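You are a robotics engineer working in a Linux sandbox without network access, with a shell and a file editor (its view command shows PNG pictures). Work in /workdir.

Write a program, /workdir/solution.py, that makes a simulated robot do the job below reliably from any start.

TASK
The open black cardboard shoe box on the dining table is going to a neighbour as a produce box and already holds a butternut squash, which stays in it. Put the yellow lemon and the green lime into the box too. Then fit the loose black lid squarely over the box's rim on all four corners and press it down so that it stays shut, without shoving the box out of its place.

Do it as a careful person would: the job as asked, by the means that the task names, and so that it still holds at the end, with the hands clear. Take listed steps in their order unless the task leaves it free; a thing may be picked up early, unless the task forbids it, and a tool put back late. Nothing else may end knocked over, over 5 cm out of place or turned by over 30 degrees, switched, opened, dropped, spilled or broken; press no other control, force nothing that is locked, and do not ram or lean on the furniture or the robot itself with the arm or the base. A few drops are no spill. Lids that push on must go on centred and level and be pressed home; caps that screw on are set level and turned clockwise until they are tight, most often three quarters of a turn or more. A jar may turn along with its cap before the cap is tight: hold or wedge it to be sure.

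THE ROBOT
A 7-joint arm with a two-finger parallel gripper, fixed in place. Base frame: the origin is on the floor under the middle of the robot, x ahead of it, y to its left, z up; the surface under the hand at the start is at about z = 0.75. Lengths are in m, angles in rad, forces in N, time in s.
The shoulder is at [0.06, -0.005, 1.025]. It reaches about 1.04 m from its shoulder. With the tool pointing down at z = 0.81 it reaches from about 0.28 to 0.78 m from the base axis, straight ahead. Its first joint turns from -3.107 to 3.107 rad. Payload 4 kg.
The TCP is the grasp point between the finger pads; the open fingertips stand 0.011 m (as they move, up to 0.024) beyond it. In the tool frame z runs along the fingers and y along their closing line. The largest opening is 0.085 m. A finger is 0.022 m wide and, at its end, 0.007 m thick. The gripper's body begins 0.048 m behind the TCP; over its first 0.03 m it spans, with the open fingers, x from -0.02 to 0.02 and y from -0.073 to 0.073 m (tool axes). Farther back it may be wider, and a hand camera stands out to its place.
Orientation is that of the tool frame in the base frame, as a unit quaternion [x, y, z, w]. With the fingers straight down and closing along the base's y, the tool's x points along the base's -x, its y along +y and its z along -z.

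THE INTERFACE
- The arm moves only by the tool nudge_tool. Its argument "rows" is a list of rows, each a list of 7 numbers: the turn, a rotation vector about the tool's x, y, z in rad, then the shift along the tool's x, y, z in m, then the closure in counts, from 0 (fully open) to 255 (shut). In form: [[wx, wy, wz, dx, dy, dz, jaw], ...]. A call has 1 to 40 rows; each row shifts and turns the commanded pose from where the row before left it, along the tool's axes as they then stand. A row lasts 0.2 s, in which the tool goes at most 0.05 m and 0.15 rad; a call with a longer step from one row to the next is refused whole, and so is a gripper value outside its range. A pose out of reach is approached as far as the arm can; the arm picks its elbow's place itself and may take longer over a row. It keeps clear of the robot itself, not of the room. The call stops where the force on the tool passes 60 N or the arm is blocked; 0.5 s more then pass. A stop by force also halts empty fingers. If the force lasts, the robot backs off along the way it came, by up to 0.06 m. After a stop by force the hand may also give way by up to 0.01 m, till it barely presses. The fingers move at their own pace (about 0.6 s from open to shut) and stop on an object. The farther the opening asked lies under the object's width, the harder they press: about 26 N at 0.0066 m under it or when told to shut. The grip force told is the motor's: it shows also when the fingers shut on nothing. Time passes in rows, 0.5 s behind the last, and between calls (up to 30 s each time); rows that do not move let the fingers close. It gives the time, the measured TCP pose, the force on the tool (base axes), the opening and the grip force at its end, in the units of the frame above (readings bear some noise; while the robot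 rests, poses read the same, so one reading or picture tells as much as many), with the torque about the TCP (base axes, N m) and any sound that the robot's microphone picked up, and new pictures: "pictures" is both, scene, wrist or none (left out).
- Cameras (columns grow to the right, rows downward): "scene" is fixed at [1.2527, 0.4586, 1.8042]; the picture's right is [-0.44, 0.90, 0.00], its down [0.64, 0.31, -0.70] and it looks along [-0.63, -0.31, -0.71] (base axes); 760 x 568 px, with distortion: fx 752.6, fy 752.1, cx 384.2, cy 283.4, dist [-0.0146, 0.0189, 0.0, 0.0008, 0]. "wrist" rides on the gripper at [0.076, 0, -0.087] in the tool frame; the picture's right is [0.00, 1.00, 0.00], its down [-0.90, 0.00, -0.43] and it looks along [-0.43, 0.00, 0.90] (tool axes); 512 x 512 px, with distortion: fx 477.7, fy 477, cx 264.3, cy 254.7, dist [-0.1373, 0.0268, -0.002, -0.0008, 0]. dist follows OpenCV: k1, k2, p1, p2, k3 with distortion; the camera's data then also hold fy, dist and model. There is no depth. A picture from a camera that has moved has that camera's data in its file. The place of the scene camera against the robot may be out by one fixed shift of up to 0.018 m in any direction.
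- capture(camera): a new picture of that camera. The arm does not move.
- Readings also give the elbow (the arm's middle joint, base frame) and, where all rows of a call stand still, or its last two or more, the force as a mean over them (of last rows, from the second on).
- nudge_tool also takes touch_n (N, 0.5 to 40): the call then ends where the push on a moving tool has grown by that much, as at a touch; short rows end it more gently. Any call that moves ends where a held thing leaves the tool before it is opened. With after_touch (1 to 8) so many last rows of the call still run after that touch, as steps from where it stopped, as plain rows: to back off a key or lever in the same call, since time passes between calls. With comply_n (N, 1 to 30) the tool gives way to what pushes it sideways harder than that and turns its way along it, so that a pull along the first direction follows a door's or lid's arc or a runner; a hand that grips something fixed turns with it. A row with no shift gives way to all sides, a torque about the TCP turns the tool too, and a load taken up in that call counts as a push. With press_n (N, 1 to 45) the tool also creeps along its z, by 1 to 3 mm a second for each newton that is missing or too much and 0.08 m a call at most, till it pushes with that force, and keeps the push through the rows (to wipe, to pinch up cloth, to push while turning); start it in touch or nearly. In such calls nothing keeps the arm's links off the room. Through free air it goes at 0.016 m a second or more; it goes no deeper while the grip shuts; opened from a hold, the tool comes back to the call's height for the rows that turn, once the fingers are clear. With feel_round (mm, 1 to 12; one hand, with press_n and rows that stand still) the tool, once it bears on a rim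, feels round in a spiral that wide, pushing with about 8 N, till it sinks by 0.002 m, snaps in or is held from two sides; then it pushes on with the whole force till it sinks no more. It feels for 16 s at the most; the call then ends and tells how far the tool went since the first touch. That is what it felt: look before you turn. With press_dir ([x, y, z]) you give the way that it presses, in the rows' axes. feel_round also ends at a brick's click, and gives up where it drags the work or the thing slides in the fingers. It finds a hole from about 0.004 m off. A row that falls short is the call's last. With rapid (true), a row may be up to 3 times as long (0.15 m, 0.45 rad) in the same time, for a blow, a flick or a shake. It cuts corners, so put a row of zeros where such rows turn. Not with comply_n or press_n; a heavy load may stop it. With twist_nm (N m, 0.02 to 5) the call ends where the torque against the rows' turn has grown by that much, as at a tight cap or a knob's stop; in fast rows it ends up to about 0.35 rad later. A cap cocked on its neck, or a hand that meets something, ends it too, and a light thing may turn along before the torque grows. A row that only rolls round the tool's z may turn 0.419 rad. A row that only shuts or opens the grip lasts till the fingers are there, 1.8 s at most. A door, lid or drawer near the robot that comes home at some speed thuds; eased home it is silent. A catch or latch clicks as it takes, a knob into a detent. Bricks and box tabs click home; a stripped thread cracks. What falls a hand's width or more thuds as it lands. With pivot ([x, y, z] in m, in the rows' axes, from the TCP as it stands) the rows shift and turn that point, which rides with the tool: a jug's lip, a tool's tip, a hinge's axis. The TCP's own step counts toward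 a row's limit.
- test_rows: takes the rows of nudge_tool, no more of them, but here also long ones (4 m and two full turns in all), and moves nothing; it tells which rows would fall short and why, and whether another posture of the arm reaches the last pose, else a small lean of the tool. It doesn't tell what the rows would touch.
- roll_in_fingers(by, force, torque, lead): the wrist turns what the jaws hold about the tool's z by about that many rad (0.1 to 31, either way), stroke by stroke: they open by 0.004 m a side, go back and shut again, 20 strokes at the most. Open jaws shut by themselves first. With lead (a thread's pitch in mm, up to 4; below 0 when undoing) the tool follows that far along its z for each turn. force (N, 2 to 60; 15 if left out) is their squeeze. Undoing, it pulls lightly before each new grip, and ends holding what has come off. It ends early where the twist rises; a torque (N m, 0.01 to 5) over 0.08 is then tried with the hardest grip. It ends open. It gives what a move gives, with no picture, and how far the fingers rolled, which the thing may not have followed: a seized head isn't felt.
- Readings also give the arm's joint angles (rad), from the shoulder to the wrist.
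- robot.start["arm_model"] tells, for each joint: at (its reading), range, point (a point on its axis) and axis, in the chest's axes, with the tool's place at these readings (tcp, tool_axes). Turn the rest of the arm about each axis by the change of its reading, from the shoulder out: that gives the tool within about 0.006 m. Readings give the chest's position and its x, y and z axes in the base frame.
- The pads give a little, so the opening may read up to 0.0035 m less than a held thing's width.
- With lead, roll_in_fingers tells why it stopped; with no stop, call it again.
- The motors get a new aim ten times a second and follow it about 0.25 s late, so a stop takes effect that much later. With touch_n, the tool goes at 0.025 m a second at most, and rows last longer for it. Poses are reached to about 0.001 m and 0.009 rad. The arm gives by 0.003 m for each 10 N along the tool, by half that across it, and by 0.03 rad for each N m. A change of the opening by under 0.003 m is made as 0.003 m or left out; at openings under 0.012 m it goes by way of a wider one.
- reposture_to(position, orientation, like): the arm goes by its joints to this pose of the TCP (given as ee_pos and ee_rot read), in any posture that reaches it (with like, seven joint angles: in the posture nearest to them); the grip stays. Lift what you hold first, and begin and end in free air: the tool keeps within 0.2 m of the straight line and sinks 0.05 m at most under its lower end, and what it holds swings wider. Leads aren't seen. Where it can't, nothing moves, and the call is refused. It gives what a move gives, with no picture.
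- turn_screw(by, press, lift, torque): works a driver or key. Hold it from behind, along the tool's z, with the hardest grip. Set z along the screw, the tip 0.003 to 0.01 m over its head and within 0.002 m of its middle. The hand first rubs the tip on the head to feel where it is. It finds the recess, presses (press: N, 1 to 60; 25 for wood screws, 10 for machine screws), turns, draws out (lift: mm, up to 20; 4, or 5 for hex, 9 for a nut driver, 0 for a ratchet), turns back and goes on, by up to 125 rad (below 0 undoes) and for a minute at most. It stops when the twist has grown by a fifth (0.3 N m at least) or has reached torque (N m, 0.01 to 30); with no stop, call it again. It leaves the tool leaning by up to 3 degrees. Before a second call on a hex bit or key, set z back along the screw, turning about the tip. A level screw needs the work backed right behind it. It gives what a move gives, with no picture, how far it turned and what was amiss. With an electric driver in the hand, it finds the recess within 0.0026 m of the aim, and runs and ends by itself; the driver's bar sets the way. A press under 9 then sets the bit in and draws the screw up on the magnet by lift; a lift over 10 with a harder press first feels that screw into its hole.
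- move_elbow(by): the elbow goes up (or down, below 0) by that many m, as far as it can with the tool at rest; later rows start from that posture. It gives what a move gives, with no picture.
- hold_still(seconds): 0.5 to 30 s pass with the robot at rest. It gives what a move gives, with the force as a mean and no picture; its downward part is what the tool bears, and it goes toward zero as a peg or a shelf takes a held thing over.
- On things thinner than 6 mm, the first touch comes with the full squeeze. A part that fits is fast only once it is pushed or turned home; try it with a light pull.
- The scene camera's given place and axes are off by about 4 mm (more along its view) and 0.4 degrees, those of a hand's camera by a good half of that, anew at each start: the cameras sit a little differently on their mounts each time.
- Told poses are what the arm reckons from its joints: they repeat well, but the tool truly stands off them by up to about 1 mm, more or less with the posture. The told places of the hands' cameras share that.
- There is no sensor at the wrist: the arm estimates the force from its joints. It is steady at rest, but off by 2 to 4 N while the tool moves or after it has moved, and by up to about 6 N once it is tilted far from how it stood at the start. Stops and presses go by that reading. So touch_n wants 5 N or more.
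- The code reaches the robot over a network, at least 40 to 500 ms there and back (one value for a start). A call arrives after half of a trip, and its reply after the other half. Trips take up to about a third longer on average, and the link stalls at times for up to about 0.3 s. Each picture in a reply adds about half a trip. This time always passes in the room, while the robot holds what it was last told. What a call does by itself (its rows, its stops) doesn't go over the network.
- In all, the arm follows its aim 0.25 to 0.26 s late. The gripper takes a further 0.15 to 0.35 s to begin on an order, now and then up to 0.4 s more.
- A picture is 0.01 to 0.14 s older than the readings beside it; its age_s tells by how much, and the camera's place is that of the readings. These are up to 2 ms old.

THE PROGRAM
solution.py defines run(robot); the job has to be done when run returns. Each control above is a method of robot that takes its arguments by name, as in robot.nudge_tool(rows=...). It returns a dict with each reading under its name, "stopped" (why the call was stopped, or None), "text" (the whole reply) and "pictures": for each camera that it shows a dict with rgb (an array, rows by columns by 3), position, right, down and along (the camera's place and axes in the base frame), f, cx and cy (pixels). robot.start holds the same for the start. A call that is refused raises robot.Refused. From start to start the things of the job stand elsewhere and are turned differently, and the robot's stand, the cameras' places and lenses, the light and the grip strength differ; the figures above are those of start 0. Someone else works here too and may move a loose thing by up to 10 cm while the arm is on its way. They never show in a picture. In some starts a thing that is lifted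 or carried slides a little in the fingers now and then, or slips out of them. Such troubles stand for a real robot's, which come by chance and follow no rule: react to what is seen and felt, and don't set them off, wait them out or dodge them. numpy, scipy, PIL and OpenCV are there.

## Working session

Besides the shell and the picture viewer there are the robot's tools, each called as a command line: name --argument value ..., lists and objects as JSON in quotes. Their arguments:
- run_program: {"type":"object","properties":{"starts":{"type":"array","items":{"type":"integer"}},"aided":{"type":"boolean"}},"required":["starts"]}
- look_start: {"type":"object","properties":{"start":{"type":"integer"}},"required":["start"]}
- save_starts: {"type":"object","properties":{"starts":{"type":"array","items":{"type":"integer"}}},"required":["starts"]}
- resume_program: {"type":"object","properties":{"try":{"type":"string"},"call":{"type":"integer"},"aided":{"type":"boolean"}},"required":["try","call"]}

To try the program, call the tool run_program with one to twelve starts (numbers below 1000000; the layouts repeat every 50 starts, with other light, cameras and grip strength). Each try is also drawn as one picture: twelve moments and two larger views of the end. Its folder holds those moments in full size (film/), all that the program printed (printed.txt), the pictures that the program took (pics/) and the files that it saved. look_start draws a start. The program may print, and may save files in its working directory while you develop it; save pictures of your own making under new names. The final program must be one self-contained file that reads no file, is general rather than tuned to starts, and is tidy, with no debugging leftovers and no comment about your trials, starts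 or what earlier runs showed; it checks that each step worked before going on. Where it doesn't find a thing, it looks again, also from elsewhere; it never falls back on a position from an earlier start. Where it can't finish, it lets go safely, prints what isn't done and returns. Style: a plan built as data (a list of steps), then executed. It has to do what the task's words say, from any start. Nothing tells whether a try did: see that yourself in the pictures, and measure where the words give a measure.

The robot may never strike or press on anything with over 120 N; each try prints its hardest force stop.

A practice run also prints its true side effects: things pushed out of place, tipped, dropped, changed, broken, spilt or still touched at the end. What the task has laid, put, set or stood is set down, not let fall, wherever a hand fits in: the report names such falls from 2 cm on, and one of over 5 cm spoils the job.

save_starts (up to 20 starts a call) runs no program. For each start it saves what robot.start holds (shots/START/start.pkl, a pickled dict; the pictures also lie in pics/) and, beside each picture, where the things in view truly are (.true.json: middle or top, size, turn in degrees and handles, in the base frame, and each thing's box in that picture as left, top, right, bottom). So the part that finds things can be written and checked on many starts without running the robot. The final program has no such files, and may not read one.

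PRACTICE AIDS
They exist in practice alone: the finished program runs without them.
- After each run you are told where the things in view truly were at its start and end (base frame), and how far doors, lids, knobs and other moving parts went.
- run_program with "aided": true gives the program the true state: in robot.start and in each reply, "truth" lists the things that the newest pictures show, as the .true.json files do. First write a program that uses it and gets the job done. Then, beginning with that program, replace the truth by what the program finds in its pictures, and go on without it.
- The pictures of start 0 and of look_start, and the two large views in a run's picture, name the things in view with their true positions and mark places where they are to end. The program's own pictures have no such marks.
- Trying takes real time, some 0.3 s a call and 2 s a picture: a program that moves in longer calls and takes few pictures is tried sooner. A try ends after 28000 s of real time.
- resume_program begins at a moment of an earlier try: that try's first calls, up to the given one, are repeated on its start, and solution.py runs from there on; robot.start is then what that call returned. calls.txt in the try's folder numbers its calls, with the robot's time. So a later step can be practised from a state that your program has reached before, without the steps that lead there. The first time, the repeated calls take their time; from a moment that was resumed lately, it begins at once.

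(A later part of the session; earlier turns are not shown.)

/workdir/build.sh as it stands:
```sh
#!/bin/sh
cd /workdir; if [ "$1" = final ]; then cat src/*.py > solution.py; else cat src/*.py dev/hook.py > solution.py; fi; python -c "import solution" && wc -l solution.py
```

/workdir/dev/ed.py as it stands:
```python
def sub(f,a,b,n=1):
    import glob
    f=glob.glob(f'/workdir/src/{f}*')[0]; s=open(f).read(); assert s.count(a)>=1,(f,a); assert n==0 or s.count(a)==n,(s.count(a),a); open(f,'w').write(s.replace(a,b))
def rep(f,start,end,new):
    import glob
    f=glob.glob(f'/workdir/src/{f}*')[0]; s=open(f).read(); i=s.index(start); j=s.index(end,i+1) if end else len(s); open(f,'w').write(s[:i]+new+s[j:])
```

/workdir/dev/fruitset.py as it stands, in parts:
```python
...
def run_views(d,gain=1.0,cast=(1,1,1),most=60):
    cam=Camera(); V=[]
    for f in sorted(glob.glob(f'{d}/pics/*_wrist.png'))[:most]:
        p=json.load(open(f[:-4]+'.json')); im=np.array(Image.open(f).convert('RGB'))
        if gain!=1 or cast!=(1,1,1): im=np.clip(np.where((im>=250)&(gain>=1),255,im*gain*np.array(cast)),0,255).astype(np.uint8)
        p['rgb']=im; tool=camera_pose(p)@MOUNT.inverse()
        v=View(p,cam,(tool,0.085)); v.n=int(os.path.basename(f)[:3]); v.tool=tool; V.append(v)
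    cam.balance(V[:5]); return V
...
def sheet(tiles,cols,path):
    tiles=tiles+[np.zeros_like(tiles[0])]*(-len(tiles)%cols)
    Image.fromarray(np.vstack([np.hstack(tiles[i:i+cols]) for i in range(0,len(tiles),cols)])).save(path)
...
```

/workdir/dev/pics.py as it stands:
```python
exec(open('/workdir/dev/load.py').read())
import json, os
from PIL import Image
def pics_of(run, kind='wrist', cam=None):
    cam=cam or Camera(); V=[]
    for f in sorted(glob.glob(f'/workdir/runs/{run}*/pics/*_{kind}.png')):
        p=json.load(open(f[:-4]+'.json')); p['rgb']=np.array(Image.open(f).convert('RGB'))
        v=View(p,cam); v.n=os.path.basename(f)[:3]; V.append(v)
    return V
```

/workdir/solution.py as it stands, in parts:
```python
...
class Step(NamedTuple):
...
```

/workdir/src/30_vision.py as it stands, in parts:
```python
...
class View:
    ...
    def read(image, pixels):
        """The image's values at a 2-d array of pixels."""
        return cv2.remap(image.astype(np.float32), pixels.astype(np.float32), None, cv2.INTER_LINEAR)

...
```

run_program --starts '[4141,4145,1102,8,4136,4137,4138,4139]' --aided true

```text
start 4141: the program ran to its end; ended at 3 s after 1 calls; force stops 0; side effects: none; picture: runs/063_start4141/film.png
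truly, at the start (base frame, m): lemon middle [0.828, -0.042, 0.778], turned -87.0 degrees; shoe box middle [0.55, 0.11, 0.808], turned -90.0 degrees; lime middle [0.9, 0.208, 0.773], turned -119.0 degrees; napkin middle [0.57, -0.171, 0.752], its own corners [[0.68, -0.079, 0.751], [0.673, -0.078, 0.752], [0.675, -0.086, 0.753], [0.677, -0.089, 0.754]], 26% lying open
truly, at the end (base frame, m): lemon middle [0.828, -0.042, 0.778], turned -87.0 degrees; shoe box middle [0.55, 0.11, 0.808], turned -90.0 degrees; lime middle [0.9, 0.208, 0.773], turned -119.0 degrees; napkin middle [0.57, -0.171, 0.752], its own corners [[0.68, -0.079, 0.751], [0.673, -0.078, 0.752], [0.675, -0.086, 0.753], [0.677, -0.089, 0.754]], 26% lying open
grip 26.7 0.0

start 4145: the program ran to its end; ended at 3 s after 1 calls; force stops 0; side effects: none; picture: runs/063_start4145/film.png
truly, at the start (base frame, m): lemon middle [0.73, -0.177, 0.778], turned 175.0 degrees; shoe box middle [0.55, 0.06, 0.808], turned -90.0 degrees; lime middle [0.707, -0.022, 0.773], turned 129.0 degrees
truly, at the end (base frame, m): lemon middle [0.73, -0.177, 0.778], turned 175.0 degrees; shoe box middle [0.55, 0.06, 0.808], turned -90.0 degrees; lime middle [0.707, -0.022, 0.773], turned 129.0 degrees
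grip 35.1 0.0

start 1102: the program ran to its end; ended at 3 s after 1 calls; force stops 0; side effects: none; picture: runs/063_start1102/film.png
truly, at the start (base frame, m): lemon middle [0.718, 0.089, 0.778], turned 41.0 degrees; shoe box middle [0.55, 0.16, 0.808], turned -90.0 degrees; lime middle [0.824, 0.016, 0.773], turned 16.0 degrees; butternut squash middle [0.585, 0.158, 0.804], turned -90.0 degrees; box lid middle [0.45, 0.49, 0.768], turned 180.0 degrees
truly, at the end (base frame, m): lemon middle [0.718, 0.089, 0.778], turned 41.0 degrees; shoe box middle [0.55, 0.16, 0.808], turned -90.0 degrees; lime middle [0.824, 0.016, 0.773], turned 16.0 degrees; butternut squash middle [0.585, 0.158, 0.804], turned -90.0 degrees; box lid middle [0.45, 0.49, 0.768], turned 180.0 degrees
grip 32.1 0.0

start 8: the program ran to its end; ended at 3 s after 1 calls; force stops 0; side effects: none; picture: runs/063_start8/film.png
truly, at the start (base frame, m): lemon middle [0.823, -0.177, 0.778], turned -100.0 degrees; shoe box middle [0.5, 0.06, 0.808], turned -90.0 degrees; lime middle [0.696, 0.056, 0.773], turned 112.0 degrees; napkin middle [0.52, -0.221, 0.752], its own corners [[0.63, -0.129, 0.751], [0.623, -0.128, 0.752], [0.625, -0.136, 0.753], [0.627, -0.139, 0.754]], 26% lying open
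truly, at the end (base frame, m): lemon middle [0.823, -0.177, 0.778], turned -100.0 degrees; shoe box middle [0.5, 0.06, 0.808], turned -90.0 degrees; lime middle [0.696, 0.056, 0.773], turned 112.0 degrees; napkin middle [0.52, -0.221, 0.752], its own corners [[0.63, -0.129, 0.751], [0.623, -0.128, 0.752], [0.625, -0.136, 0.753], [0.627, -0.139, 0.754]], 26% lying open
grip 32.1 0.0

start 4136: the program ran to its end; ended at 3 s after 1 calls; force stops 0; side effects: none; picture: runs/063_start4136/film.png
truly, at the start (base frame, m): lemon middle [0.756, -0.055, 0.778], turned -118.0 degrees; shoe box middle [0.55, 0.11, 0.808], turned -90.0 degrees; lime middle [0.746, 0.095, 0.773], turned 122.0 degrees; napkin middle [0.57, -0.171, 0.752], its own corners [[0.68, -0.079, 0.751], [0.673, -0.078, 0.752], [0.675, -0.086, 0.753], [0.677, -0.089, 0.754]], 26% lying open; butternut squash middle [0.585, 0.108, 0.804], turned -90.0 degrees
truly, at the end (base frame, m): lemon middle [0.756, -0.055, 0.778], turned -118.0 degrees; shoe box middle [0.55, 0.11, 0.808], turned -90.0 degrees; lime middle [0.746, 0.095, 0.773], turned 122.0 degrees; napkin middle [0.57, -0.171, 0.752], its own corners [[0.68, -0.079, 0.751], [0.673, -0.078, 0.752], [0.675, -0.086, 0.753], [0.677, -0.089, 0.754]], 26% lying open; butternut squash middle [0.585, 0.108, 0.804], turned -90.0 degrees
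grip 33.0 0.0

start 4137: the program ran to its end; ended at 3 s after 1 calls; force stops 0; side effects: none; picture: runs/063_start4137/film.png
truly, at the start (base frame, m): lemon middle [0.918, -0.056, 0.778], turned 19.0 degrees; shoe box middle [0.6, 0.11, 0.808], turned -90.0 degrees; lime middle [0.749, 0.119, 0.773], turned 108.0 degrees
truly, at the end (base frame, m): lemon middle [0.918, -0.056, 0.778], turned 19.0 degrees; shoe box middle [0.6, 0.11, 0.808], turned -90.0 degrees; lime middle [0.749, 0.119, 0.773], turned 108.0 degrees
grip 34.2 0.0

start 4138: the program ran to its end; ended at 3 s after 1 calls; force stops 0; side effects: none; picture: runs/063_start4138/film.png
truly, at the start (base frame, m): lemon middle [0.841, -0.104, 0.778], turned 14.0 degrees; shoe box middle [0.55, 0.16, 0.808], turned -90.0 degrees; lime middle [0.729, 0.171, 0.773], turned -125.0 degrees; butternut squash middle [0.585, 0.158, 0.804], turned -90.0 degrees
truly, at the end (base frame, m): lemon middle [0.841, -0.104, 0.778], turned 14.0 degrees; shoe box middle [0.55, 0.16, 0.808], turned -90.0 degrees; lime middle [0.729, 0.171, 0.773], turned -125.0 degrees; butternut squash middle [0.585, 0.158, 0.804], turned -90.0 degrees
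grip 21.4 0.0

start 4139: the program ran to its end; ended at 3 s after 1 calls; force stops 0; side effects: none; picture: runs/063_start4139/film.png
truly, at the start (base frame, m): lemon middle [0.778, -0.07, 0.778], turned -28.0 degrees; shoe box middle [0.5, 0.11, 0.808], turned -90.0 degrees; lime middle [0.671, -0.012, 0.773], turned -141.0 degrees; napkin middle [0.52, -0.171, 0.752], its own corners [[0.63, -0.079, 0.751], [0.623, -0.078, 0.752], [0.625, -0.085, 0.753], [0.627, -0.089, 0.754]], 26% lying open; butternut squash middle [0.535, 0.109, 0.804], turned -90.0 degrees
truly, at the end (base frame, m): lemon middle [0.778, -0.07, 0.778], turned -28.0 degrees; shoe box middle [0.5, 0.11, 0.808], turned -90.0 degrees; lime middle [0.671, -0.012, 0.773], turned -141.0 degrees; napkin middle [0.52, -0.171, 0.752], its own corners [[0.63, -0.079, 0.751], [0.623, -0.078, 0.752], [0.625, -0.085, 0.753], [0.627, -0.089, 0.754]], 26% lying open; butternut squash middle [0.535, 0.109, 0.804], turned -90.0 degrees
grip 18.8 0.0
```

```bash
cd /workdir && cp dev/solution_v2.py solution.py && md5sum solution.py
```

```text
182b11e5b4514643441cbe593dc9ecf5  solution.py
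```

```bash
cd /workdir && python - <<'EOF'
import sys; sys.path.insert(0,'/workdir/dev')
from ed import sub
sub('70','Step("lay the lid on the box", lay_lid, lid_is_on_box),','Step("lay the lid on the box", lay_lid, lid_is_on_box, tries=10),')
EOF
./build.sh final && python /tmp/tidy.py && md5sum solution.py && cp solution.py dev/solution_v3.py
```

```text
1870 solution.py
unused def run
[]
[(1849, 'print(f"{goal}: {trouble}")'), (1868, 'print("Not done:", "; ".join(left.goal for left in PLAN[i:]))'), (1870, 'print("The lemon and the lime are in the box, and its lid is shut.")')]
0e75bf891ac7026995b40f86ac056108  solution.py
```

run_program --starts '[8248,8249,8250,8251,8252,8253,8254,8255,8256,8257,8258,8259]'

```text
start 8248: the program ran to its end; ended at 399 s after 212 calls; force stops 0; side effects: none; picture: runs/064_start8248/film.png
truly, at the start (base frame, m): lemon middle [0.734, -0.144, 0.778], turned -168.0 degrees; shoe box middle [0.55, 0.11, 0.808], turned -90.0 degrees; lime middle [0.828, -0.051, 0.773], turned 162.0 degrees; butternut squash middle [0.585, 0.108, 0.804], turned -90.0 degrees
truly, at the end (base frame, m): shoe box middle [0.551, 0.109, 0.808], turned -90.0 degrees; box lid middle [0.551, 0.109, 0.853], turned -90.0 degrees
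truly, parts that move: dial turns from 0 (shut) to 355 (open) degrees: 0 at the start, 0 to 0 on the way, 0 at the end
The lemon and the lime are in the box, and its lid is shut.

start 8249: the program ran to its end; ended at 385 s after 220 calls; force stops 0; side effects: none; picture: runs/064_start8249/film.png
truly, at the start (base frame, m): lemon middle [0.673, -0.071, 0.778], turned 36.0 degrees; shoe box middle [0.45, 0.11, 0.808], turned -90.0 degrees; lime middle [0.778, 0.247, 0.773], turned 140.0 degrees; butternut squash middle [0.485, 0.108, 0.804], turned -90.0 degrees; box lid middle [0.35, 0.44, 0.768], turned 180.0 degrees; bud vase middle [0.6, 0.37, 0.825], turned 180.0 degrees
truly, at the end (base frame, m): shoe box middle [0.451, 0.11, 0.808], turned -90.0 degrees; box lid middle [0.451, 0.109, 0.853], turned -90.0 degrees
truly, parts that move: dial turns from 0 (shut) to 355 (open) degrees: 0 at the start, 0 to 0 on the way, 0 at the end
The lemon and the lime are in the box, and its lid is shut.

start 8250: the program ran to its end; ended at 335 s after 212 calls; force stops 0; side effects: none; picture: runs/064_start8250/film.png
truly, at the start (base frame, m): lemon middle [0.71, 0.013, 0.778], turned -163.0 degrees; shoe box middle [0.55, 0.06, 0.808], turned -90.0 degrees; lime middle [0.715, -0.158, 0.773], turned 65.0 degrees
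truly, at the end (base frame, m): shoe box middle [0.551, 0.06, 0.808], turned -90.0 degrees; box lid middle [0.551, 0.06, 0.852], turned -90.0 degrees
truly, parts that move: dial turns from 0 (shut) to 355 (open) degrees: 0 at the start, 0 to 0 on the way, 0 at the end
The lemon and the lime are in the box, and its lid is shut.

start 8251: the program ran to its end; ended at 384 s after 209 calls; force stops 0; side effects: none; picture: runs/064_start8251/film.png
truly, at the start (base frame, m): lemon middle [0.703, -0.193, 0.778], turned -80.0 degrees; shoe box middle [0.5, 0.06, 0.808], turned -90.0 degrees; lime middle [0.794, -0.095, 0.773], turned -145.0 degrees; butternut squash middle [0.535, 0.058, 0.804], turned -90.0 degrees; box lid middle [0.4, 0.39, 0.768], turned 180.0 degrees; bud vase middle [0.65, 0.32, 0.825], turned 180.0 degrees
truly, at the end (base frame, m): shoe box middle [0.501, 0.059, 0.808], turned -90.0 degrees; box lid middle [0.501, 0.059, 0.853], turned -90.0 degrees
truly, parts that move: dial turns from 0 (shut) to 355 (open) degrees: 0 at the start, 0 to 0 on the way, 0 at the end
The lemon and the lime are in the box, and its lid is shut.

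start 8252: the program ran to its end; ended at 384 s after 209 calls; force stops 0; side effects: none; picture: runs/064_start8252/film.png
truly, at the start (base frame, m): lemon middle [0.718, 0.089, 0.778], turned 41.0 degrees; shoe box middle [0.55, 0.16, 0.808], turned -90.0 degrees; lime middle [0.824, 0.016, 0.773], turned 16.0 degrees
truly, at the end (base frame, m): shoe box middle [0.551, 0.16, 0.808], turned -90.0 degrees; box lid middle [0.551, 0.16, 0.852], turned -90.0 degrees
truly, parts that move: dial turns from 0 (shut) to 355 (open) degrees: 0 at the start, 0 to 0 on the way, 0 at the end
The lemon and the lime are in the box, and its lid is shut.

start 8253: the program ran to its end; ended at 407 s after 220 calls; force stops 0; side effects: none; picture: runs/064_start8253/film.png
truly, at the start (base frame, m): lemon middle [0.855, -0.11, 0.778], turned 114.0 degrees; shoe box middle [0.55, 0.11, 0.808], turned -90.0 degrees; lime middle [0.684, -0.017, 0.773], turned 92.0 degrees; napkin middle [0.57, -0.171, 0.752], its own corners [[0.68, -0.079, 0.751], [0.673, -0.078, 0.752], [0.675, -0.086, 0.753], [0.677, -0.089, 0.754]], 26% lying open; butternut squash middle [0.585, 0.108, 0.804], turned -90.0 degrees
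truly, at the end (base frame, m): shoe box middle [0.551, 0.109, 0.808], turned -90.0 degrees; box lid middle [0.551, 0.108, 0.853], turned -90.0 degrees
truly, parts that move: dial turns from 0 (shut) to 355 (open) degrees: 0 at the start, 0 to 0 on the way, 0 at the end
The lemon and the lime are in the box, and its lid is shut.

start 8254: the program ran to its end; ended at 360 s after 214 calls; force stops 0; side effects: none; picture: runs/064_start8254/film.png
truly, at the start (base frame, m): lemon middle [0.728, -0.032, 0.778], turned 12.0 degrees; shoe box middle [0.55, 0.06, 0.808], turned -90.0 degrees; lime middle [0.829, -0.162, 0.773], turned -110.0 degrees; butternut squash middle [0.585, 0.058, 0.804], turned -90.0 degrees
truly, at the end (base frame, m): shoe box middle [0.551, 0.06, 0.808], turned -90.0 degrees; box lid middle [0.551, 0.059, 0.853], turned -90.0 degrees
truly, parts that move: dial turns from 0 (shut) to 355 (open) degrees: 0 at the start, 0 to 0 on the way, 0 at the end
The lemon and the lime are in the box, and its lid is shut.

start 8255: the program ran to its end; ended at 386 s after 212 calls; force stops 0; side effects: none; picture: runs/064_start8255/film.png
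truly, at the start (base frame, m): lemon middle [0.716, 0.052, 0.778], turned 19.0 degrees; shoe box middle [0.55, 0.16, 0.808], turned -90.0 degrees; lime middle [0.743, -0.104, 0.773], turned 32.0 degrees; butternut squash middle [0.585, 0.158, 0.804], turned -90.0 degrees; box lid middle [0.45, 0.49, 0.768], turned 180.0 degrees
truly, at the end (base frame, m): shoe box middle [0.551, 0.16, 0.808], turned -90.0 degrees; box lid middle [0.551, 0.159, 0.853], turned -90.0 degrees
truly, parts that move: dial turns from 0 (shut) to 355 (open) degrees: 0 at the start, 0 to 0 on the way, 0 at the end
The lemon and the lime are in the box, and its lid is shut.

start 8256: the program ran to its end; ended at 423 s after 232 calls; force stops 0; side effects: none; picture: runs/064_start8256/film.png
truly, at the start (base frame, m): lemon middle [0.81, -0.103, 0.778], turned -115.0 degrees; shoe box middle [0.55, 0.06, 0.808], turned -90.0 degrees; lime middle [0.751, 0.077, 0.773], turned 90.0 degrees; butternut squash middle [0.585, 0.058, 0.804], turned -90.0 degrees
truly, at the end (base frame, m): shoe box middle [0.551, 0.058, 0.808], turned -90.0 degrees; box lid middle [0.551, 0.058, 0.852], turned -90.0 degrees
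truly, parts that move: dial turns from 0 (shut) to 355 (open) degrees: 0 at the start, 0 to 0 on the way, 0 at the end
put the lemon into the box: the lemon is no longer where it was
The lemon and the lime are in the box, and its lid is shut.

start 8257: the program ran to its end; ended at 559 s after 350 calls; force stops 0; side effects: none; picture: runs/064_start8257/film.png
truly, at the start (base frame, m): lemon middle [0.829, -0.093, 0.778], turned -85.0 degrees; shoe box middle [0.5, 0.16, 0.808], turned -90.0 degrees; lime middle [0.821, 0.291, 0.773], turned -108.0 degrees; butternut squash middle [0.535, 0.158, 0.804], turned -90.0 degrees; napkin middle [0.52, -0.121, 0.752], its own corners [[0.63, -0.029, 0.751], [0.623, -0.028, 0.752], [0.625, -0.036, 0.753], [0.627, -0.039, 0.754]], 26% lying open
truly, at the end (base frame, m): shoe box middle [0.501, 0.158, 0.808], turned -90.0 degrees; box lid middle [0.501, 0.158, 0.852], turned -90.0 degrees
truly, parts that move: dial turns from 0 (shut) to 355 (open) degrees: 0 at the start, 0 to 0 on the way, 0 at the end
lay the lid on the box: the lid has tipped in the fingers
lay the lid on the box: the lid has tipped in the fingers
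The lemon and the lime are in the box, and its lid is shut.

start 8258: the program ran to its end; ended at 341 s after 220 calls; force stops 0; side effects: none; picture: runs/064_start8258/film.png
truly, at the start (base frame, m): lemon middle [0.823, -0.177, 0.778], turned -100.0 degrees; shoe box middle [0.5, 0.06, 0.808], turned -90.0 degrees; lime middle [0.696, 0.056, 0.773], turned 112.0 degrees; box lid middle [0.4, 0.39, 0.768], turned 180.0 degrees; butternut squash middle [0.535, 0.058, 0.804], turned -90.0 degrees; bud vase middle [0.65, 0.32, 0.825], turned 180.0 degrees; hen shaker middle [0.7, 0.17, 0.784], turned -80.0 degrees; hen shaker middle [0.73, 0.23, 0.784], turned -120.0 degrees
truly, at the end (base frame, m): shoe box middle [0.501, 0.06, 0.808], turned -90.0 degrees; box lid middle [0.501, 0.059, 0.853], turned -90.0 degrees
truly, parts that move: dial turns from 0 (shut) to 355 (open) degrees: 0 at the start, 0 to 0 on the way, 0 at the end
The lemon and the lime are in the box, and its lid is shut.

start 8259: the program ran to its end; ended at 339 s after 215 calls; force stops 0; side effects: none; picture: runs/064_start8259/film.png
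truly, at the start (base frame, m): lemon middle [0.909, -0.085, 0.778], turned 179.0 degrees; shoe box middle [0.6, 0.11, 0.808], turned -90.0 degrees; lime middle [0.796, 0.138, 0.773], turned 75.0 degrees
truly, at the end (base frame, m): shoe box middle [0.601, 0.11, 0.808], turned -90.0 degrees; box lid middle [0.601, 0.11, 0.852], turned -90.0 degrees
truly, parts that move: dial turns from 0 (shut) to 355 (open) degrees: 0 at the start, 0 to 0 on the way, 0 at the end
The lemon and the lime are in the box, and its lid is shut.
```

View /workdir/runs/064_start8257/film.png

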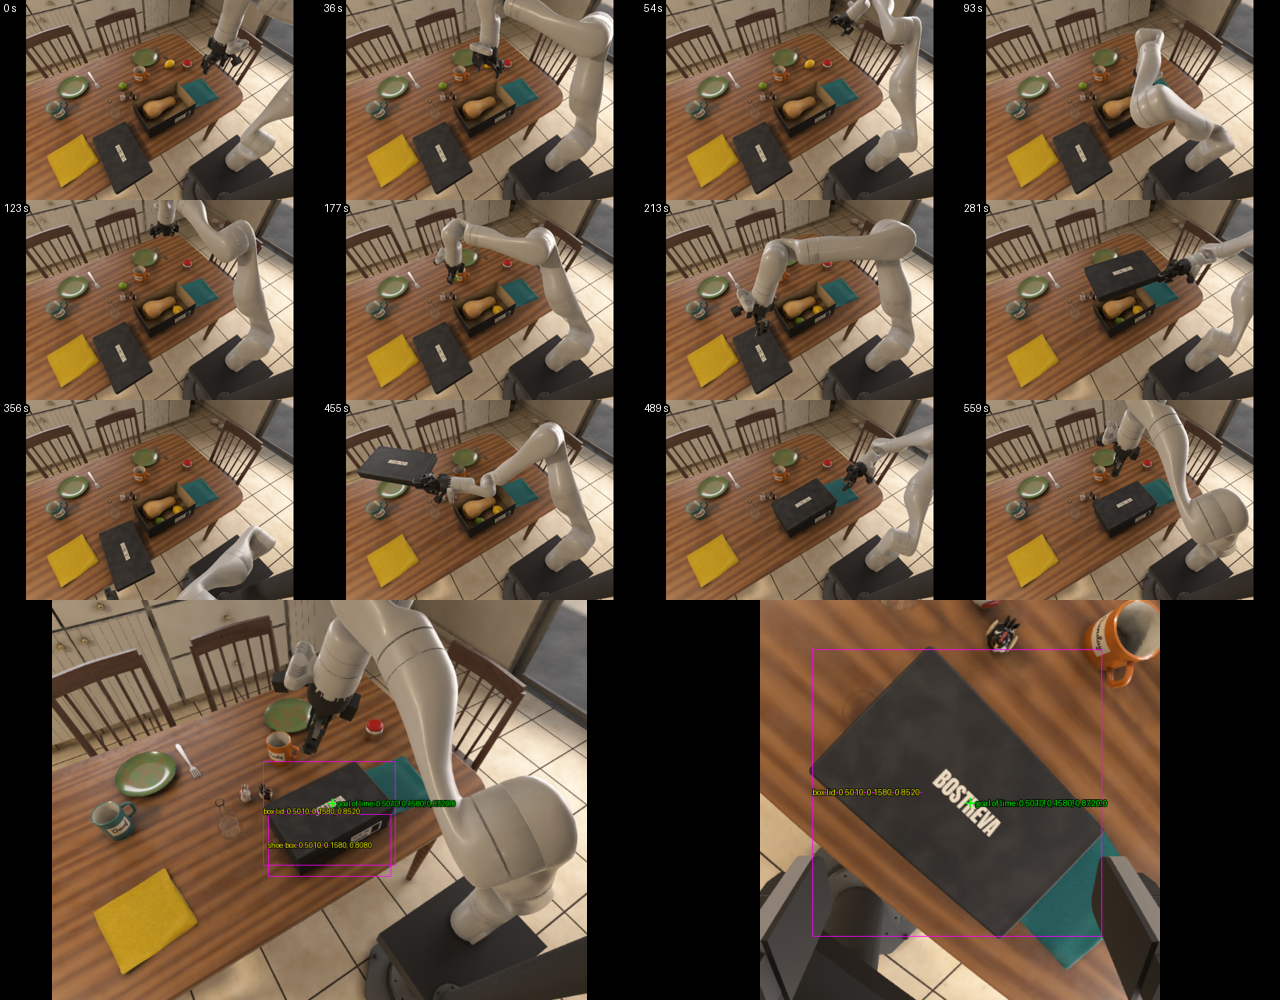

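```bash
cd /workdir && sed -n 160,290p runs/064_start8257/calls.txt | awk '{printf "%s:%s ", $1, substr($4,1,2)}'; echo; cat > /tmp/a.py <<'EOF'
exec(open('/workdir/dev/fruitset.py').read())
V=run_views(f'/workdir/runs/064_start8257',most=100)
W=[v for v in V if abs(v.tool.R[2,2])<0.4]
print([(v.n,np.round(v.tool.p,2).tolist()) for v in W])
sheet([cv2.resize(v.raw,(200,200)) for v in W],7,'/tmp/a.png')
EOF
python /tmp/a.py
```

```text
160:te 161:nu 162:ca 163:te 164:nu 165:ca 166:te 167:nu 168:ca 169:nu 170:te 171:nu 172:te 173:nu 174:re 175:re 176:re 177:re 178:re 179:re 180:re 181:re 182:re 183:re 184:ca 185:te 186:nu 187:nu 188:te 189:nu 190:te 191:nu 192:nu 193:re 194:re 195:re 196:re 197:ca 198:re 199:re 200:ca 201:re 202:re 203:ca 204:re 205:ca 206:ca 207:re 208:re 209:ca 210:re 211:re 212:re 213:re 214:ca 215:te 216:nu 217:ca 218:te 219:nu 220:nu 221:ca 222:te 223:nu 224:te 225:nu 226:re 227:ca 228:nu 229:re 230:re 231:te 232:nu 233:nu 234:te 235:nu 236:te 237:nu 238:nu 239:re 240:re 241:re 242:ca 243:re 244:re 245:ca 246:re 247:re 248:ca 249:re 250:ca 251:ca 252:re 253:re 254:ca 255:re 256:re 257:re 258:re 259:ca 260:te 261:nu 262:ca 263:te 264:nu 265:nu 266:ca 267:te 268:nu 269:te 270:nu 271:re 272:re 273:re 274:re 275:re 276:re 277:re 278:re 279:re 280:ca 281:ca 282:te 283:nu 284:ca 285:te 286:nu 287:ca 288:te 289:nu 290:te 
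[(167, [0.2, 0.58, 0.77]), (171, [0.25, 0.58, 0.77]), (187, [0.41, 0.01, 1.08]), (191, [0.4, 0.03, 0.97]), (194, [0.4, 0.03, 0.97]), (197, [0.4, 0.03, 0.93]), (215, [0.25, 0.58, 1.08]), (254, [0.21, 0.57, 0.77]), (258, [0.26, 0.57, 0.77]), (264, [0.41, 0.58, 1.08]), (301, [0.21, 0.58, 0.77]), (305, [0.26, 0.58, 0.77]), (320, [0.41, 0.01, 1.08]), (324, [0.4, 0.03, 0.97]), (327, [0.4, 0.03, 0.92])]
```

View /tmp/a.png

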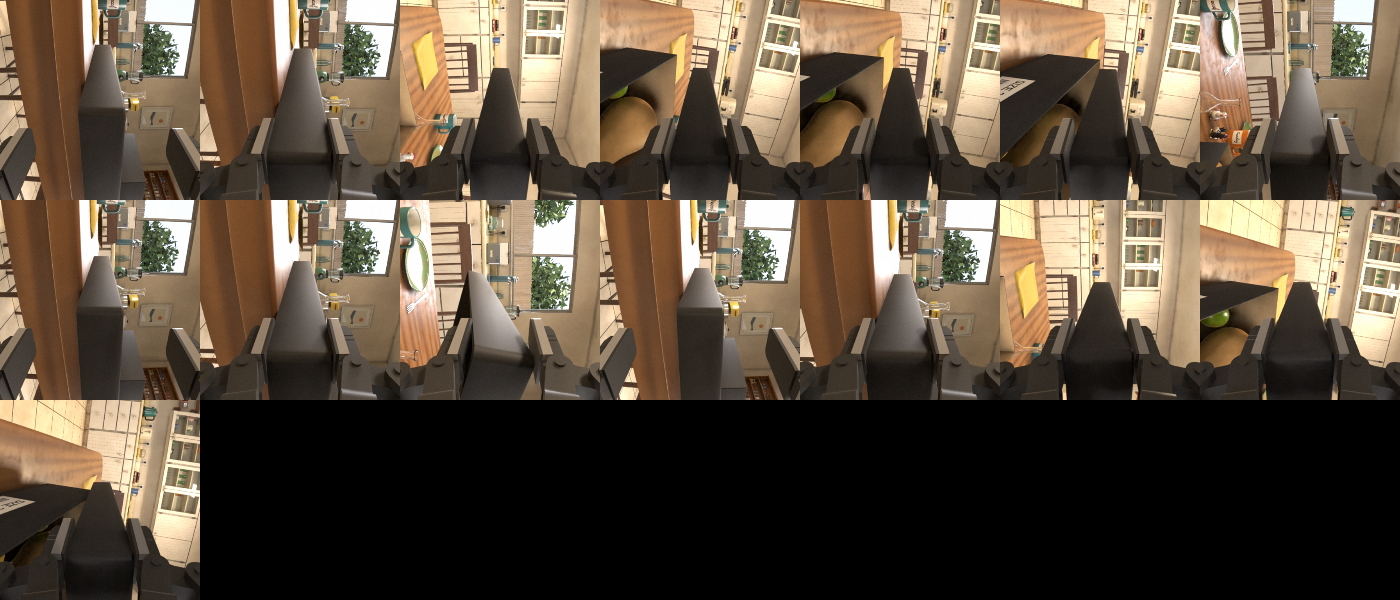

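run_program --starts '[9360,9361,9362,9363,9364,9365,9366,9367,9368,9369,9370,9371]'

```text
start 9360: the program ran to its end; ended at 386 s after 228 calls; force stops 0; side effects: none; picture: runs/065_start9360/film.png
truly, at the start (base frame, m): lemon middle [0.831, -0.064, 0.778], turned 2.0 degrees; shoe box middle [0.5, 0.11, 0.808], turned -90.0 degrees; lime middle [0.648, 0.074, 0.773], turned -177.0 degrees; butternut squash middle [0.535, 0.108, 0.804], turned -90.0 degrees; box lid middle [0.4, 0.44, 0.768], turned 180.0 degrees; bud vase middle [0.65, 0.37, 0.825], turned 180.0 degrees; hen shaker middle [0.7, 0.22, 0.784], turned -80.0 degrees; hen shaker middle [0.73, 0.28, 0.784], turned -120.0 degrees
truly, at the end (base frame, m): shoe box middle [0.501, 0.109, 0.808], turned -90.0 degrees; box lid middle [0.501, 0.109, 0.852], turned -90.0 degrees
truly, parts that move: dial turns from 0 (shut) to 355 (open) degrees: 0 at the start, 0 to 0 on the way, 0 at the end
The lemon and the lime are in the box, and its lid is shut.

start 9361: the program ran to its end; ended at 346 s after 217 calls; force stops 0; side effects: none; picture: runs/065_start9361/film.png
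truly, at the start (base frame, m): lemon middle [0.739, 0.078, 0.778], turned 85.0 degrees; shoe box middle [0.55, 0.16, 0.808], turned -90.0 degrees; lime middle [0.815, -0.03, 0.773], turned 89.0 degrees; box lid middle [0.45, 0.49, 0.768], turned 180.0 degrees; butternut squash middle [0.585, 0.158, 0.804], turned -90.0 degrees; bud vase middle [0.7, 0.42, 0.825], turned 180.0 degrees; hen shaker middle [0.75, 0.27, 0.784], turned -80.0 degrees
truly, at the end (base frame, m): shoe box middle [0.551, 0.158, 0.808], turned -90.0 degrees; box lid middle [0.551, 0.158, 0.853], turned -90.0 degrees
truly, parts that move: dial turns from 0 (shut) to 355 (open) degrees: 0 at the start, 0 to 0 on the way, 0 at the end
The lemon and the lime are in the box, and its lid is shut.

start 9362: the program ran to its end; ended at 467 s after 304 calls; force stops 0; side effects: none; picture: runs/065_start9362/film.png
truly, at the start (base frame, m): lemon middle [0.737, -0.021, 0.778], turned -110.0 degrees; shoe box middle [0.55, 0.06, 0.808], turned -90.0 degrees; lime middle [0.843, -0.134, 0.773], turned 61.0 degrees; butternut squash middle [0.585, 0.058, 0.804], turned -90.0 degrees
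truly, at the end (base frame, m): shoe box middle [0.535, 0.087, 0.808], turned -92.0 degrees; box lid middle [0.541, 0.067, 0.881], turned -95.0 degrees
truly, parts that move: dial turns from 0 (shut) to 355 (open) degrees: 0 at the start, 0 to 0 on the way, 0 at the end
Not done: fit the lid over all four corners; press the lid shut

start 9363: the program ran to its end; ended at 351 s after 213 calls; force stops 0; side effects: none; picture: runs/065_start9363/film.png
truly, at the start (base frame, m): lemon middle [0.81, -0.043, 0.778], turned 73.0 degrees; shoe box middle [0.55, 0.11, 0.808], turned -90.0 degrees; lime middle [0.722, -0.006, 0.773], turned 167.0 degrees; box lid middle [0.45, 0.44, 0.768], turned 180.0 degrees
truly, at the end (base frame, m): shoe box middle [0.551, 0.108, 0.808], turned -90.0 degrees; box lid middle [0.551, 0.108, 0.852], turned -90.0 degrees
truly, parts that move: dial turns from 0 (shut) to 355 (open) degrees: 0 at the start, 0 to 0 on the way, 0 at the end
The lemon and the lime are in the box, and its lid is shut.

start 9364: the program ran to its end; ended at 358 s after 243 calls; force stops 0; side effects: none; picture: runs/065_start9364/film.png
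truly, at the start (base frame, m): lemon middle [0.721, -0.124, 0.778], turned 110.0 degrees; shoe box middle [0.5, 0.11, 0.808], turned -90.0 degrees; lime middle [0.656, 0.145, 0.773], turned 143.0 degrees; box lid middle [0.4, 0.44, 0.768], turned 180.0 degrees
truly, at the end (base frame, m): shoe box middle [0.501, 0.109, 0.808], turned -90.0 degrees; box lid middle [0.501, 0.109, 0.853], turned -90.0 degrees
truly, parts that move: dial turns from 0 (shut) to 355 (open) degrees: 0 at the start, 0 to 0 on the way, 0 at the end
lay the lid on the box: the arm cannot follow a straight line here
The lemon and the lime are in the box, and its lid is shut.

start 9365: the program ran to its end; ended at 346 s after 213 calls; force stops 0; side effects: none; picture: runs/065_start9365/film.png
truly, at the start (base frame, m): lemon middle [0.79, 0.045, 0.778], turned -84.0 degrees; shoe box middle [0.6, 0.16, 0.808], turned -90.0 degrees; lime middle [0.772, 0.185, 0.773], turned -75.0 degrees; butternut squash middle [0.635, 0.158, 0.804], turned -90.0 degrees; hen shaker middle [0.8, 0.27, 0.784], turned -80.0 degrees; napkin middle [0.62, -0.121, 0.752], its own corners [[0.73, -0.029, 0.751], [0.723, -0.028, 0.752], [0.725, -0.036, 0.753], [0.727, -0.039, 0.754]], 26% lying open
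truly, at the end (base frame, m): shoe box middle [0.601, 0.158, 0.808], turned -90.0 degrees; box lid middle [0.601, 0.158, 0.852], turned -90.0 degrees
truly, parts that move: dial turns from 0 (shut) to 355 (open) degrees: 0 at the start, 0 to 0 on the way, 0 at the end
The lemon and the lime are in the box, and its lid is shut.

start 9366: the program ran to its end; ended at 417 s after 211 calls; force stops 0; side effects: none; picture: runs/065_start9366/film.png
truly, at the start (base frame, m): lemon middle [0.792, -0.159, 0.778], turned 119.0 degrees; shoe box middle [0.55, 0.06, 0.808], turned -90.0 degrees; lime middle [0.705, 0.059, 0.773], turned -172.0 degrees; butternut squash middle [0.585, 0.058, 0.804], turned -90.0 degrees; box lid middle [0.45, 0.39, 0.768], turned 180.0 degrees; bud vase middle [0.7, 0.32, 0.825], turned 180.0 degrees
truly, at the end (base frame, m): shoe box middle [0.551, 0.06, 0.808], turned -90.0 degrees; box lid middle [0.551, 0.059, 0.853], turned -90.0 degrees
truly, parts that move: dial turns from 0 (shut) to 355 (open) degrees: 0 at the start, 0 to 0 on the way, 0 at the end
The lemon and the lime are in the box, and its lid is shut.

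start 9367: the program ran to its end; ended at 358 s after 216 calls; force stops 0; side effects: none; picture: runs/065_start9367/film.png
truly, at the start (base frame, m): lemon middle [0.867, -0.125, 0.778], turned 112.0 degrees; shoe box middle [0.55, 0.06, 0.808], turned -90.0 degrees; lime middle [0.701, -0.065, 0.773], turned -153.0 degrees; butternut squash middle [0.585, 0.058, 0.804], turned -90.0 degrees
truly, at the end (base frame, m): shoe box middle [0.551, 0.059, 0.808], turned -90.0 degrees; box lid middle [0.551, 0.059, 0.852], turned -90.0 degrees
truly, parts that move: dial turns from 0 (shut) to 355 (open) degrees: 0 at the start, 0 to 0 on the way, 0 at the end
The lemon and the lime are in the box, and its lid is shut.

start 9368: the program ran to its end; ended at 372 s after 213 calls; force stops 0; side effects: none; picture: runs/065_start9368/film.png
truly, at the start (base frame, m): lemon middle [0.809, -0.143, 0.778], turned -151.0 degrees; shoe box middle [0.6, 0.11, 0.808], turned -90.0 degrees; lime middle [0.755, 0.099, 0.773], turned 37.0 degrees; box lid middle [0.5, 0.44, 0.768], turned 180.0 degrees
truly, at the end (base frame, m): shoe box middle [0.601, 0.11, 0.808], turned -90.0 degrees; box lid middle [0.601, 0.11, 0.852], turned -90.0 degrees
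truly, parts that move: dial turns from 0 (shut) to 355 (open) degrees: 0 at the start, 0 to 0 on the way, 0 at the end
The lemon and the lime are in the box, and its lid is shut.

start 9369: the program ran to its end; ended at 376 s after 215 calls; force stops 0; side effects: none; picture: runs/065_start9369/film.png
truly, at the start (base frame, m): lemon middle [0.879, -0.043, 0.778], turned 23.0 degrees; shoe box middle [0.6, 0.16, 0.808], turned -90.0 degrees; lime middle [0.744, 0.09, 0.773], turned 8.0 degrees
truly, at the end (base frame, m): shoe box middle [0.601, 0.158, 0.808], turned -90.0 degrees; box lid middle [0.601, 0.158, 0.852], turned -90.0 degrees
truly, parts that move: dial turns from 0 (shut) to 355 (open) degrees: 0 at the start, 0 to 0 on the way, 0 at the end
The lemon and the lime are in the box, and its lid is shut.

start 9370: the program ran to its end; ended at 335 s after 213 calls; force stops 0; side effects: none; picture: runs/065_start9370/film.png
truly, at the start (base frame, m): lemon middle [0.795, -0.192, 0.778], turned 172.0 degrees; shoe box middle [0.6, 0.06, 0.808], turned -90.0 degrees; lime middle [0.792, 0.004, 0.773], turned -147.0 degrees; butternut squash middle [0.635, 0.058, 0.804], turned -90.0 degrees
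truly, at the end (base frame, m): shoe box middle [0.601, 0.059, 0.808], turned -90.0 degrees; box lid middle [0.601, 0.059, 0.852], turned -90.0 degrees
truly, parts that move: dial turns from 0 (shut) to 355 (open) degrees: 0 at the start, 0 to 0 on the way, 0 at the end
The lemon and the lime are in the box, and its lid is shut.

start 9371: the program ran to its end; ended at 352 s after 214 calls; force stops 0; side effects: none; picture: runs/065_start9371/film.png
truly, at the start (base frame, m): lemon middle [0.85, -0.136, 0.778], turned -133.0 degrees; shoe box middle [0.6, 0.11, 0.808], turned -90.0 degrees; lime middle [0.766, 0.13, 0.773], turned 25.0 degrees; box lid middle [0.5, 0.44, 0.768], turned -180.0 degrees
truly, at the end (base frame, m): shoe box middle [0.601, 0.11, 0.808], turned -90.0 degrees; box lid middle [0.601, 0.109, 0.853], turned -90.0 degrees
truly, parts that move: dial turns from 0 (shut) to 355 (open) degrees: 0 at the start, 0 to 0 on the way, 0 at the end
The lemon and the lime are in the box, and its lid is shut.
```

run_program --starts '[15472,15473,15474,15475,15476,15477,15478,15479,15480,15481,15482,15483]'

```text
start 15472: the program ran to its end; ended at 348 s after 213 calls; force stops 0; side effects: none; picture: runs/066_start15472/film.png
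truly, at the start (base frame, m): lemon middle [0.72, -0.086, 0.778], turned 64.0 degrees; shoe box middle [0.5, 0.16, 0.808], turned -90.0 degrees; lime middle [0.677, 0.16, 0.773], turned 104.0 degrees; butternut squash middle [0.535, 0.158, 0.804], turned -90.0 degrees
truly, at the end (base frame, m): shoe box middle [0.501, 0.159, 0.808], turned -90.0 degrees; box lid middle [0.502, 0.159, 0.853], turned -90.0 degrees
truly, parts that move: dial turns from 0 (shut) to 355 (open) degrees: 0 at the start, 0 to 0 on the way, 0 at the end
The lemon and the lime are in the box, and its lid is shut.

start 15473: the program ran to its end; ended at 349 s after 231 calls; force stops 0; side effects: none; picture: runs/066_start15473/film.png
truly, at the start (base frame, m): lemon middle [0.717, -0.197, 0.778], turned 14.0 degrees; shoe box middle [0.45, 0.01, 0.808], turned -90.0 degrees; lime middle [0.808, 0.131, 0.773], turned 63.0 degrees; butternut squash middle [0.485, 0.009, 0.804], turned -90.0 degrees; hen shaker middle [0.65, 0.12, 0.784], turned -80.0 degrees; hen shaker middle [0.68, 0.18, 0.784], turned -120.0 degrees; bud vase middle [0.6, 0.27, 0.825], turned -180.0 degrees; mug middle [0.768, -0.01, 0.798], turned -140.0 degrees; napkin middle [0.47, -0.271, 0.752], its own corners [[0.58, -0.179, 0.751], [0.573, -0.178, 0.752], [0.575, -0.185, 0.753], [0.577, -0.189, 0.754]], 26% lying open
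truly, at the end (base frame, m): shoe box middle [0.451, 0.008, 0.808], turned -90.0 degrees; box lid middle [0.451, 0.008, 0.853], turned -90.0 degrees
truly, parts that move: dial turns from 0 (shut) to 355 (open) degrees: 0 at the start, 0 to 0 on the way, 0 at the end
The lemon and the lime are in the box, and its lid is shut.

start 15474: the program ran to its end; ended at 419 s after 251 calls; force stops 0; side effects: none; picture: runs/066_start15474/film.png
truly, at the start (base frame, m): lemon middle [0.919, -0.119, 0.778], turned -98.0 degrees; shoe box middle [0.6, 0.06, 0.808], turned -90.0 degrees; lime middle [0.789, 0.07, 0.773], turned -148.0 degrees
truly, at the end (base frame, m): shoe box middle [0.601, 0.059, 0.808], turned -90.0 degrees; box lid middle [0.601, 0.059, 0.852], turned -90.0 degrees
truly, parts that move: dial turns from 0 (shut) to 355 (open) degrees: 0 at the start, 0 to 0 on the way, 0 at the end
lay the lid on the box: the lid has tipped in the fingers
The lemon and the lime are in the box, and its lid is shut.

start 15475: the program ran to its end; ended at 360 s after 216 calls; force stops 0; side effects: none; picture: runs/066_start15475/film.png
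truly, at the start (base frame, m): lemon middle [0.692, -0.13, 0.778], turned 31.0 degrees; shoe box middle [0.5, 0.11, 0.808], turned -90.0 degrees; lime middle [0.7, 0.066, 0.773], turned 67.0 degrees; napkin middle [0.52, -0.171, 0.752], its own corners [[0.63, -0.079, 0.751], [0.623, -0.078, 0.752], [0.625, -0.086, 0.753], [0.627, -0.089, 0.754]], 26% lying open
truly, at the end (base frame, m): shoe box middle [0.501, 0.108, 0.808], turned -90.0 degrees; box lid middle [0.501, 0.108, 0.852], turned -90.0 degrees
truly, parts that move: dial turns from 0 (shut) to 355 (open) degrees: 0 at the start, 0 to 0 on the way, 0 at the end
The lemon and the lime are in the box, and its lid is shut.

start 15476: the program ran to its end; ended at 371 s after 217 calls; force stops 0; side effects: none; picture: runs/066_start15476/film.png
truly, at the start (base frame, m): lemon middle [0.783, -0.018, 0.778], turned 97.0 degrees; shoe box middle [0.5, 0.16, 0.808], turned -90.0 degrees; lime middle [0.668, 0.178, 0.773], turned -160.0 degrees; butternut squash middle [0.535, 0.158, 0.804], turned -90.0 degrees; box lid middle [0.4, 0.49, 0.768], turned 180.0 degrees
truly, at the end (base frame, m): shoe box middle [0.501, 0.158, 0.808], turned -90.0 degrees; box lid middle [0.501, 0.158, 0.852], turned -90.0 degrees
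truly, parts that move: dial turns from 0 (shut) to 355 (open) degrees: 0 at the start, 0 to 0 on the way, 0 at the end
The lemon and the lime are in the box, and its lid is shut.

start 15477: the program ran to its end; ended at 382 s after 218 calls; force stops 0; side effects: none; picture: runs/066_start15477/film.png
truly, at the start (base frame, m): lemon middle [0.834, -0.101, 0.778], turned 40.0 degrees; shoe box middle [0.5, 0.11, 0.808], turned -90.0 degrees; lime middle [0.672, 0.114, 0.773], turned 116.0 degrees; box lid middle [0.4, 0.44, 0.768], turned 180.0 degrees; butternut squash middle [0.535, 0.108, 0.804], turned -90.0 degrees
truly, at the end (base frame, m): shoe box middle [0.501, 0.11, 0.808], turned -90.0 degrees; box lid middle [0.501, 0.109, 0.853], turned -90.0 degrees
truly, parts that move: dial turns from 0 (shut) to 355 (open) degrees: 0 at the start, 0 to 0 on the way, 0 at the end
The lemon and the lime are in the box, and its lid is shut.

start 15478: the program ran to its end; ended at 356 s after 219 calls; force stops 0; side effects: none; picture: runs/066_start15478/film.png
truly, at the start (base frame, m): lemon middle [0.679, -0.168, 0.778], turned -82.0 degrees; shoe box middle [0.45, 0.01, 0.808], turned -90.0 degrees; lime middle [0.833, 0.102, 0.773], turned 164.0 degrees; box lid middle [0.35, 0.34, 0.768], turned 180.0 degrees
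truly, at the end (base frame, m): shoe box middle [0.451, 0.008, 0.808], turned -90.0 degrees; box lid middle [0.451, 0.008, 0.853], turned -90.0 degrees
truly, parts that move: dial turns from 0 (shut) to 355 (open) degrees: 0 at the start, 0 to 0 on the way, 0 at the end
The lemon and the lime are in the box, and its lid is shut.

start 15479: the program ran to its end; ended at 341 s after 211 calls; force stops 0; side effects: none; picture: runs/066_start15479/film.png
truly, at the start (base frame, m): lemon middle [0.849, -0.067, 0.778], turned 58.0 degrees; shoe box middle [0.55, 0.11, 0.808], turned -90.0 degrees; lime middle [0.724, 0.152, 0.773], turned -174.0 degrees; napkin middle [0.57, -0.171, 0.752], its own corners [[0.68, -0.079, 0.751], [0.673, -0.078, 0.752], [0.675, -0.086, 0.753], [0.677, -0.089, 0.754]], 26% lying open
truly, at the end (base frame, m): shoe box middle [0.551, 0.11, 0.808], turned -90.0 degrees; box lid middle [0.551, 0.109, 0.853], turned -90.0 degrees
truly, parts that move: dial turns from 0 (shut) to 355 (open) degrees: 0 at the start, 0 to 0 on the way, 0 at the end
The lemon and the lime are in the box, and its lid is shut.

start 15480: the program ran to its end; ended at 355 s after 250 calls; force stops 0; side effects: none; picture: runs/066_start15480/film.png
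truly, at the start (base frame, m): lemon middle [0.66, 0.073, 0.778], turned 150.0 degrees; shoe box middle [0.5, 0.16, 0.808], turned -90.0 degrees; lime middle [0.854, -0.006, 0.773], turned 74.0 degrees
truly, at the end (base frame, m): shoe box middle [0.501, 0.157, 0.808], turned -90.0 degrees; box lid middle [0.501, 0.157, 0.853], turned -90.0 degrees
truly, parts that move: dial turns from 0 (shut) to 355 (open) degrees: 0 at the start, 0 to 0 on the way, 0 at the end
The lemon and the lime are in the box, and its lid is shut.

start 15481: the program ran to its end; ended at 349 s after 215 calls; force stops 0; side effects: none; picture: runs/066_start15481/film.png
truly, at the start (base frame, m): lemon middle [0.846, -0.086, 0.778], turned 165.0 degrees; shoe box middle [0.55, 0.16, 0.808], turned -90.0 degrees; lime middle [0.702, 0.078, 0.773], turned -94.0 degrees
truly, at the end (base frame, m): shoe box middle [0.551, 0.157, 0.808], turned -90.0 degrees; box lid middle [0.551, 0.157, 0.852], turned -90.0 degrees
truly, parts that move: dial turns from 0 (shut) to 355 (open) degrees: 0 at the start, 0 to 0 on the way, 0 at the end
The lemon and the lime are in the box, and its lid is shut.

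start 15482: the program ran to its end; ended at 390 s after 237 calls; force stops 0; side effects: none; picture: runs/066_start15482/film.png
truly, at the start (base frame, m): lemon middle [0.762, -0.06, 0.778], turned -137.0 degrees; shoe box middle [0.55, 0.16, 0.808], turned -90.0 degrees; lime middle [0.738, 0.102, 0.773], turned 161.0 degrees; napkin middle [0.57, -0.121, 0.752], its own corners [[0.68, -0.029, 0.751], [0.673, -0.028, 0.752], [0.675, -0.036, 0.753], [0.677, -0.039, 0.754]], 26% lying open
truly, at the end (base frame, m): shoe box middle [0.553, 0.159, 0.808], turned -90.0 degrees; box lid middle [0.553, 0.159, 0.852], turned -89.0 degrees
truly, parts that move: dial turns from 0 (shut) to 355 (open) degrees: 0 at the start, 0 to 0 on the way, 0 at the end
The lemon and the lime are in the box, and its lid is shut.

start 15483: the program ran to its end; ended at 368 s after 233 calls; force stops 0; side effects: none; picture: runs/066_start15483/film.png
truly, at the start (base frame, m): lemon middle [0.835, -0.061, 0.778], turned -92.0 degrees; shoe box middle [0.5, 0.11, 0.808], turned -90.0 degrees; lime middle [0.659, 0.043, 0.773], turned 86.0 degrees; box lid middle [0.4, 0.44, 0.768], turned 180.0 degrees; butternut squash middle [0.535, 0.108, 0.804], turned -90.0 degrees
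truly, at the end (base frame, m): shoe box middle [0.501, 0.11, 0.808], turned -90.0 degrees; box lid middle [0.501, 0.109, 0.853], turned -90.0 degrees
truly, parts that move: dial turns from 0 (shut) to 355 (open) degrees: 0 at the start, 0 to 0 on the way, 0 at the end
The lemon and the lime are in the box, and its lid is shut.
```

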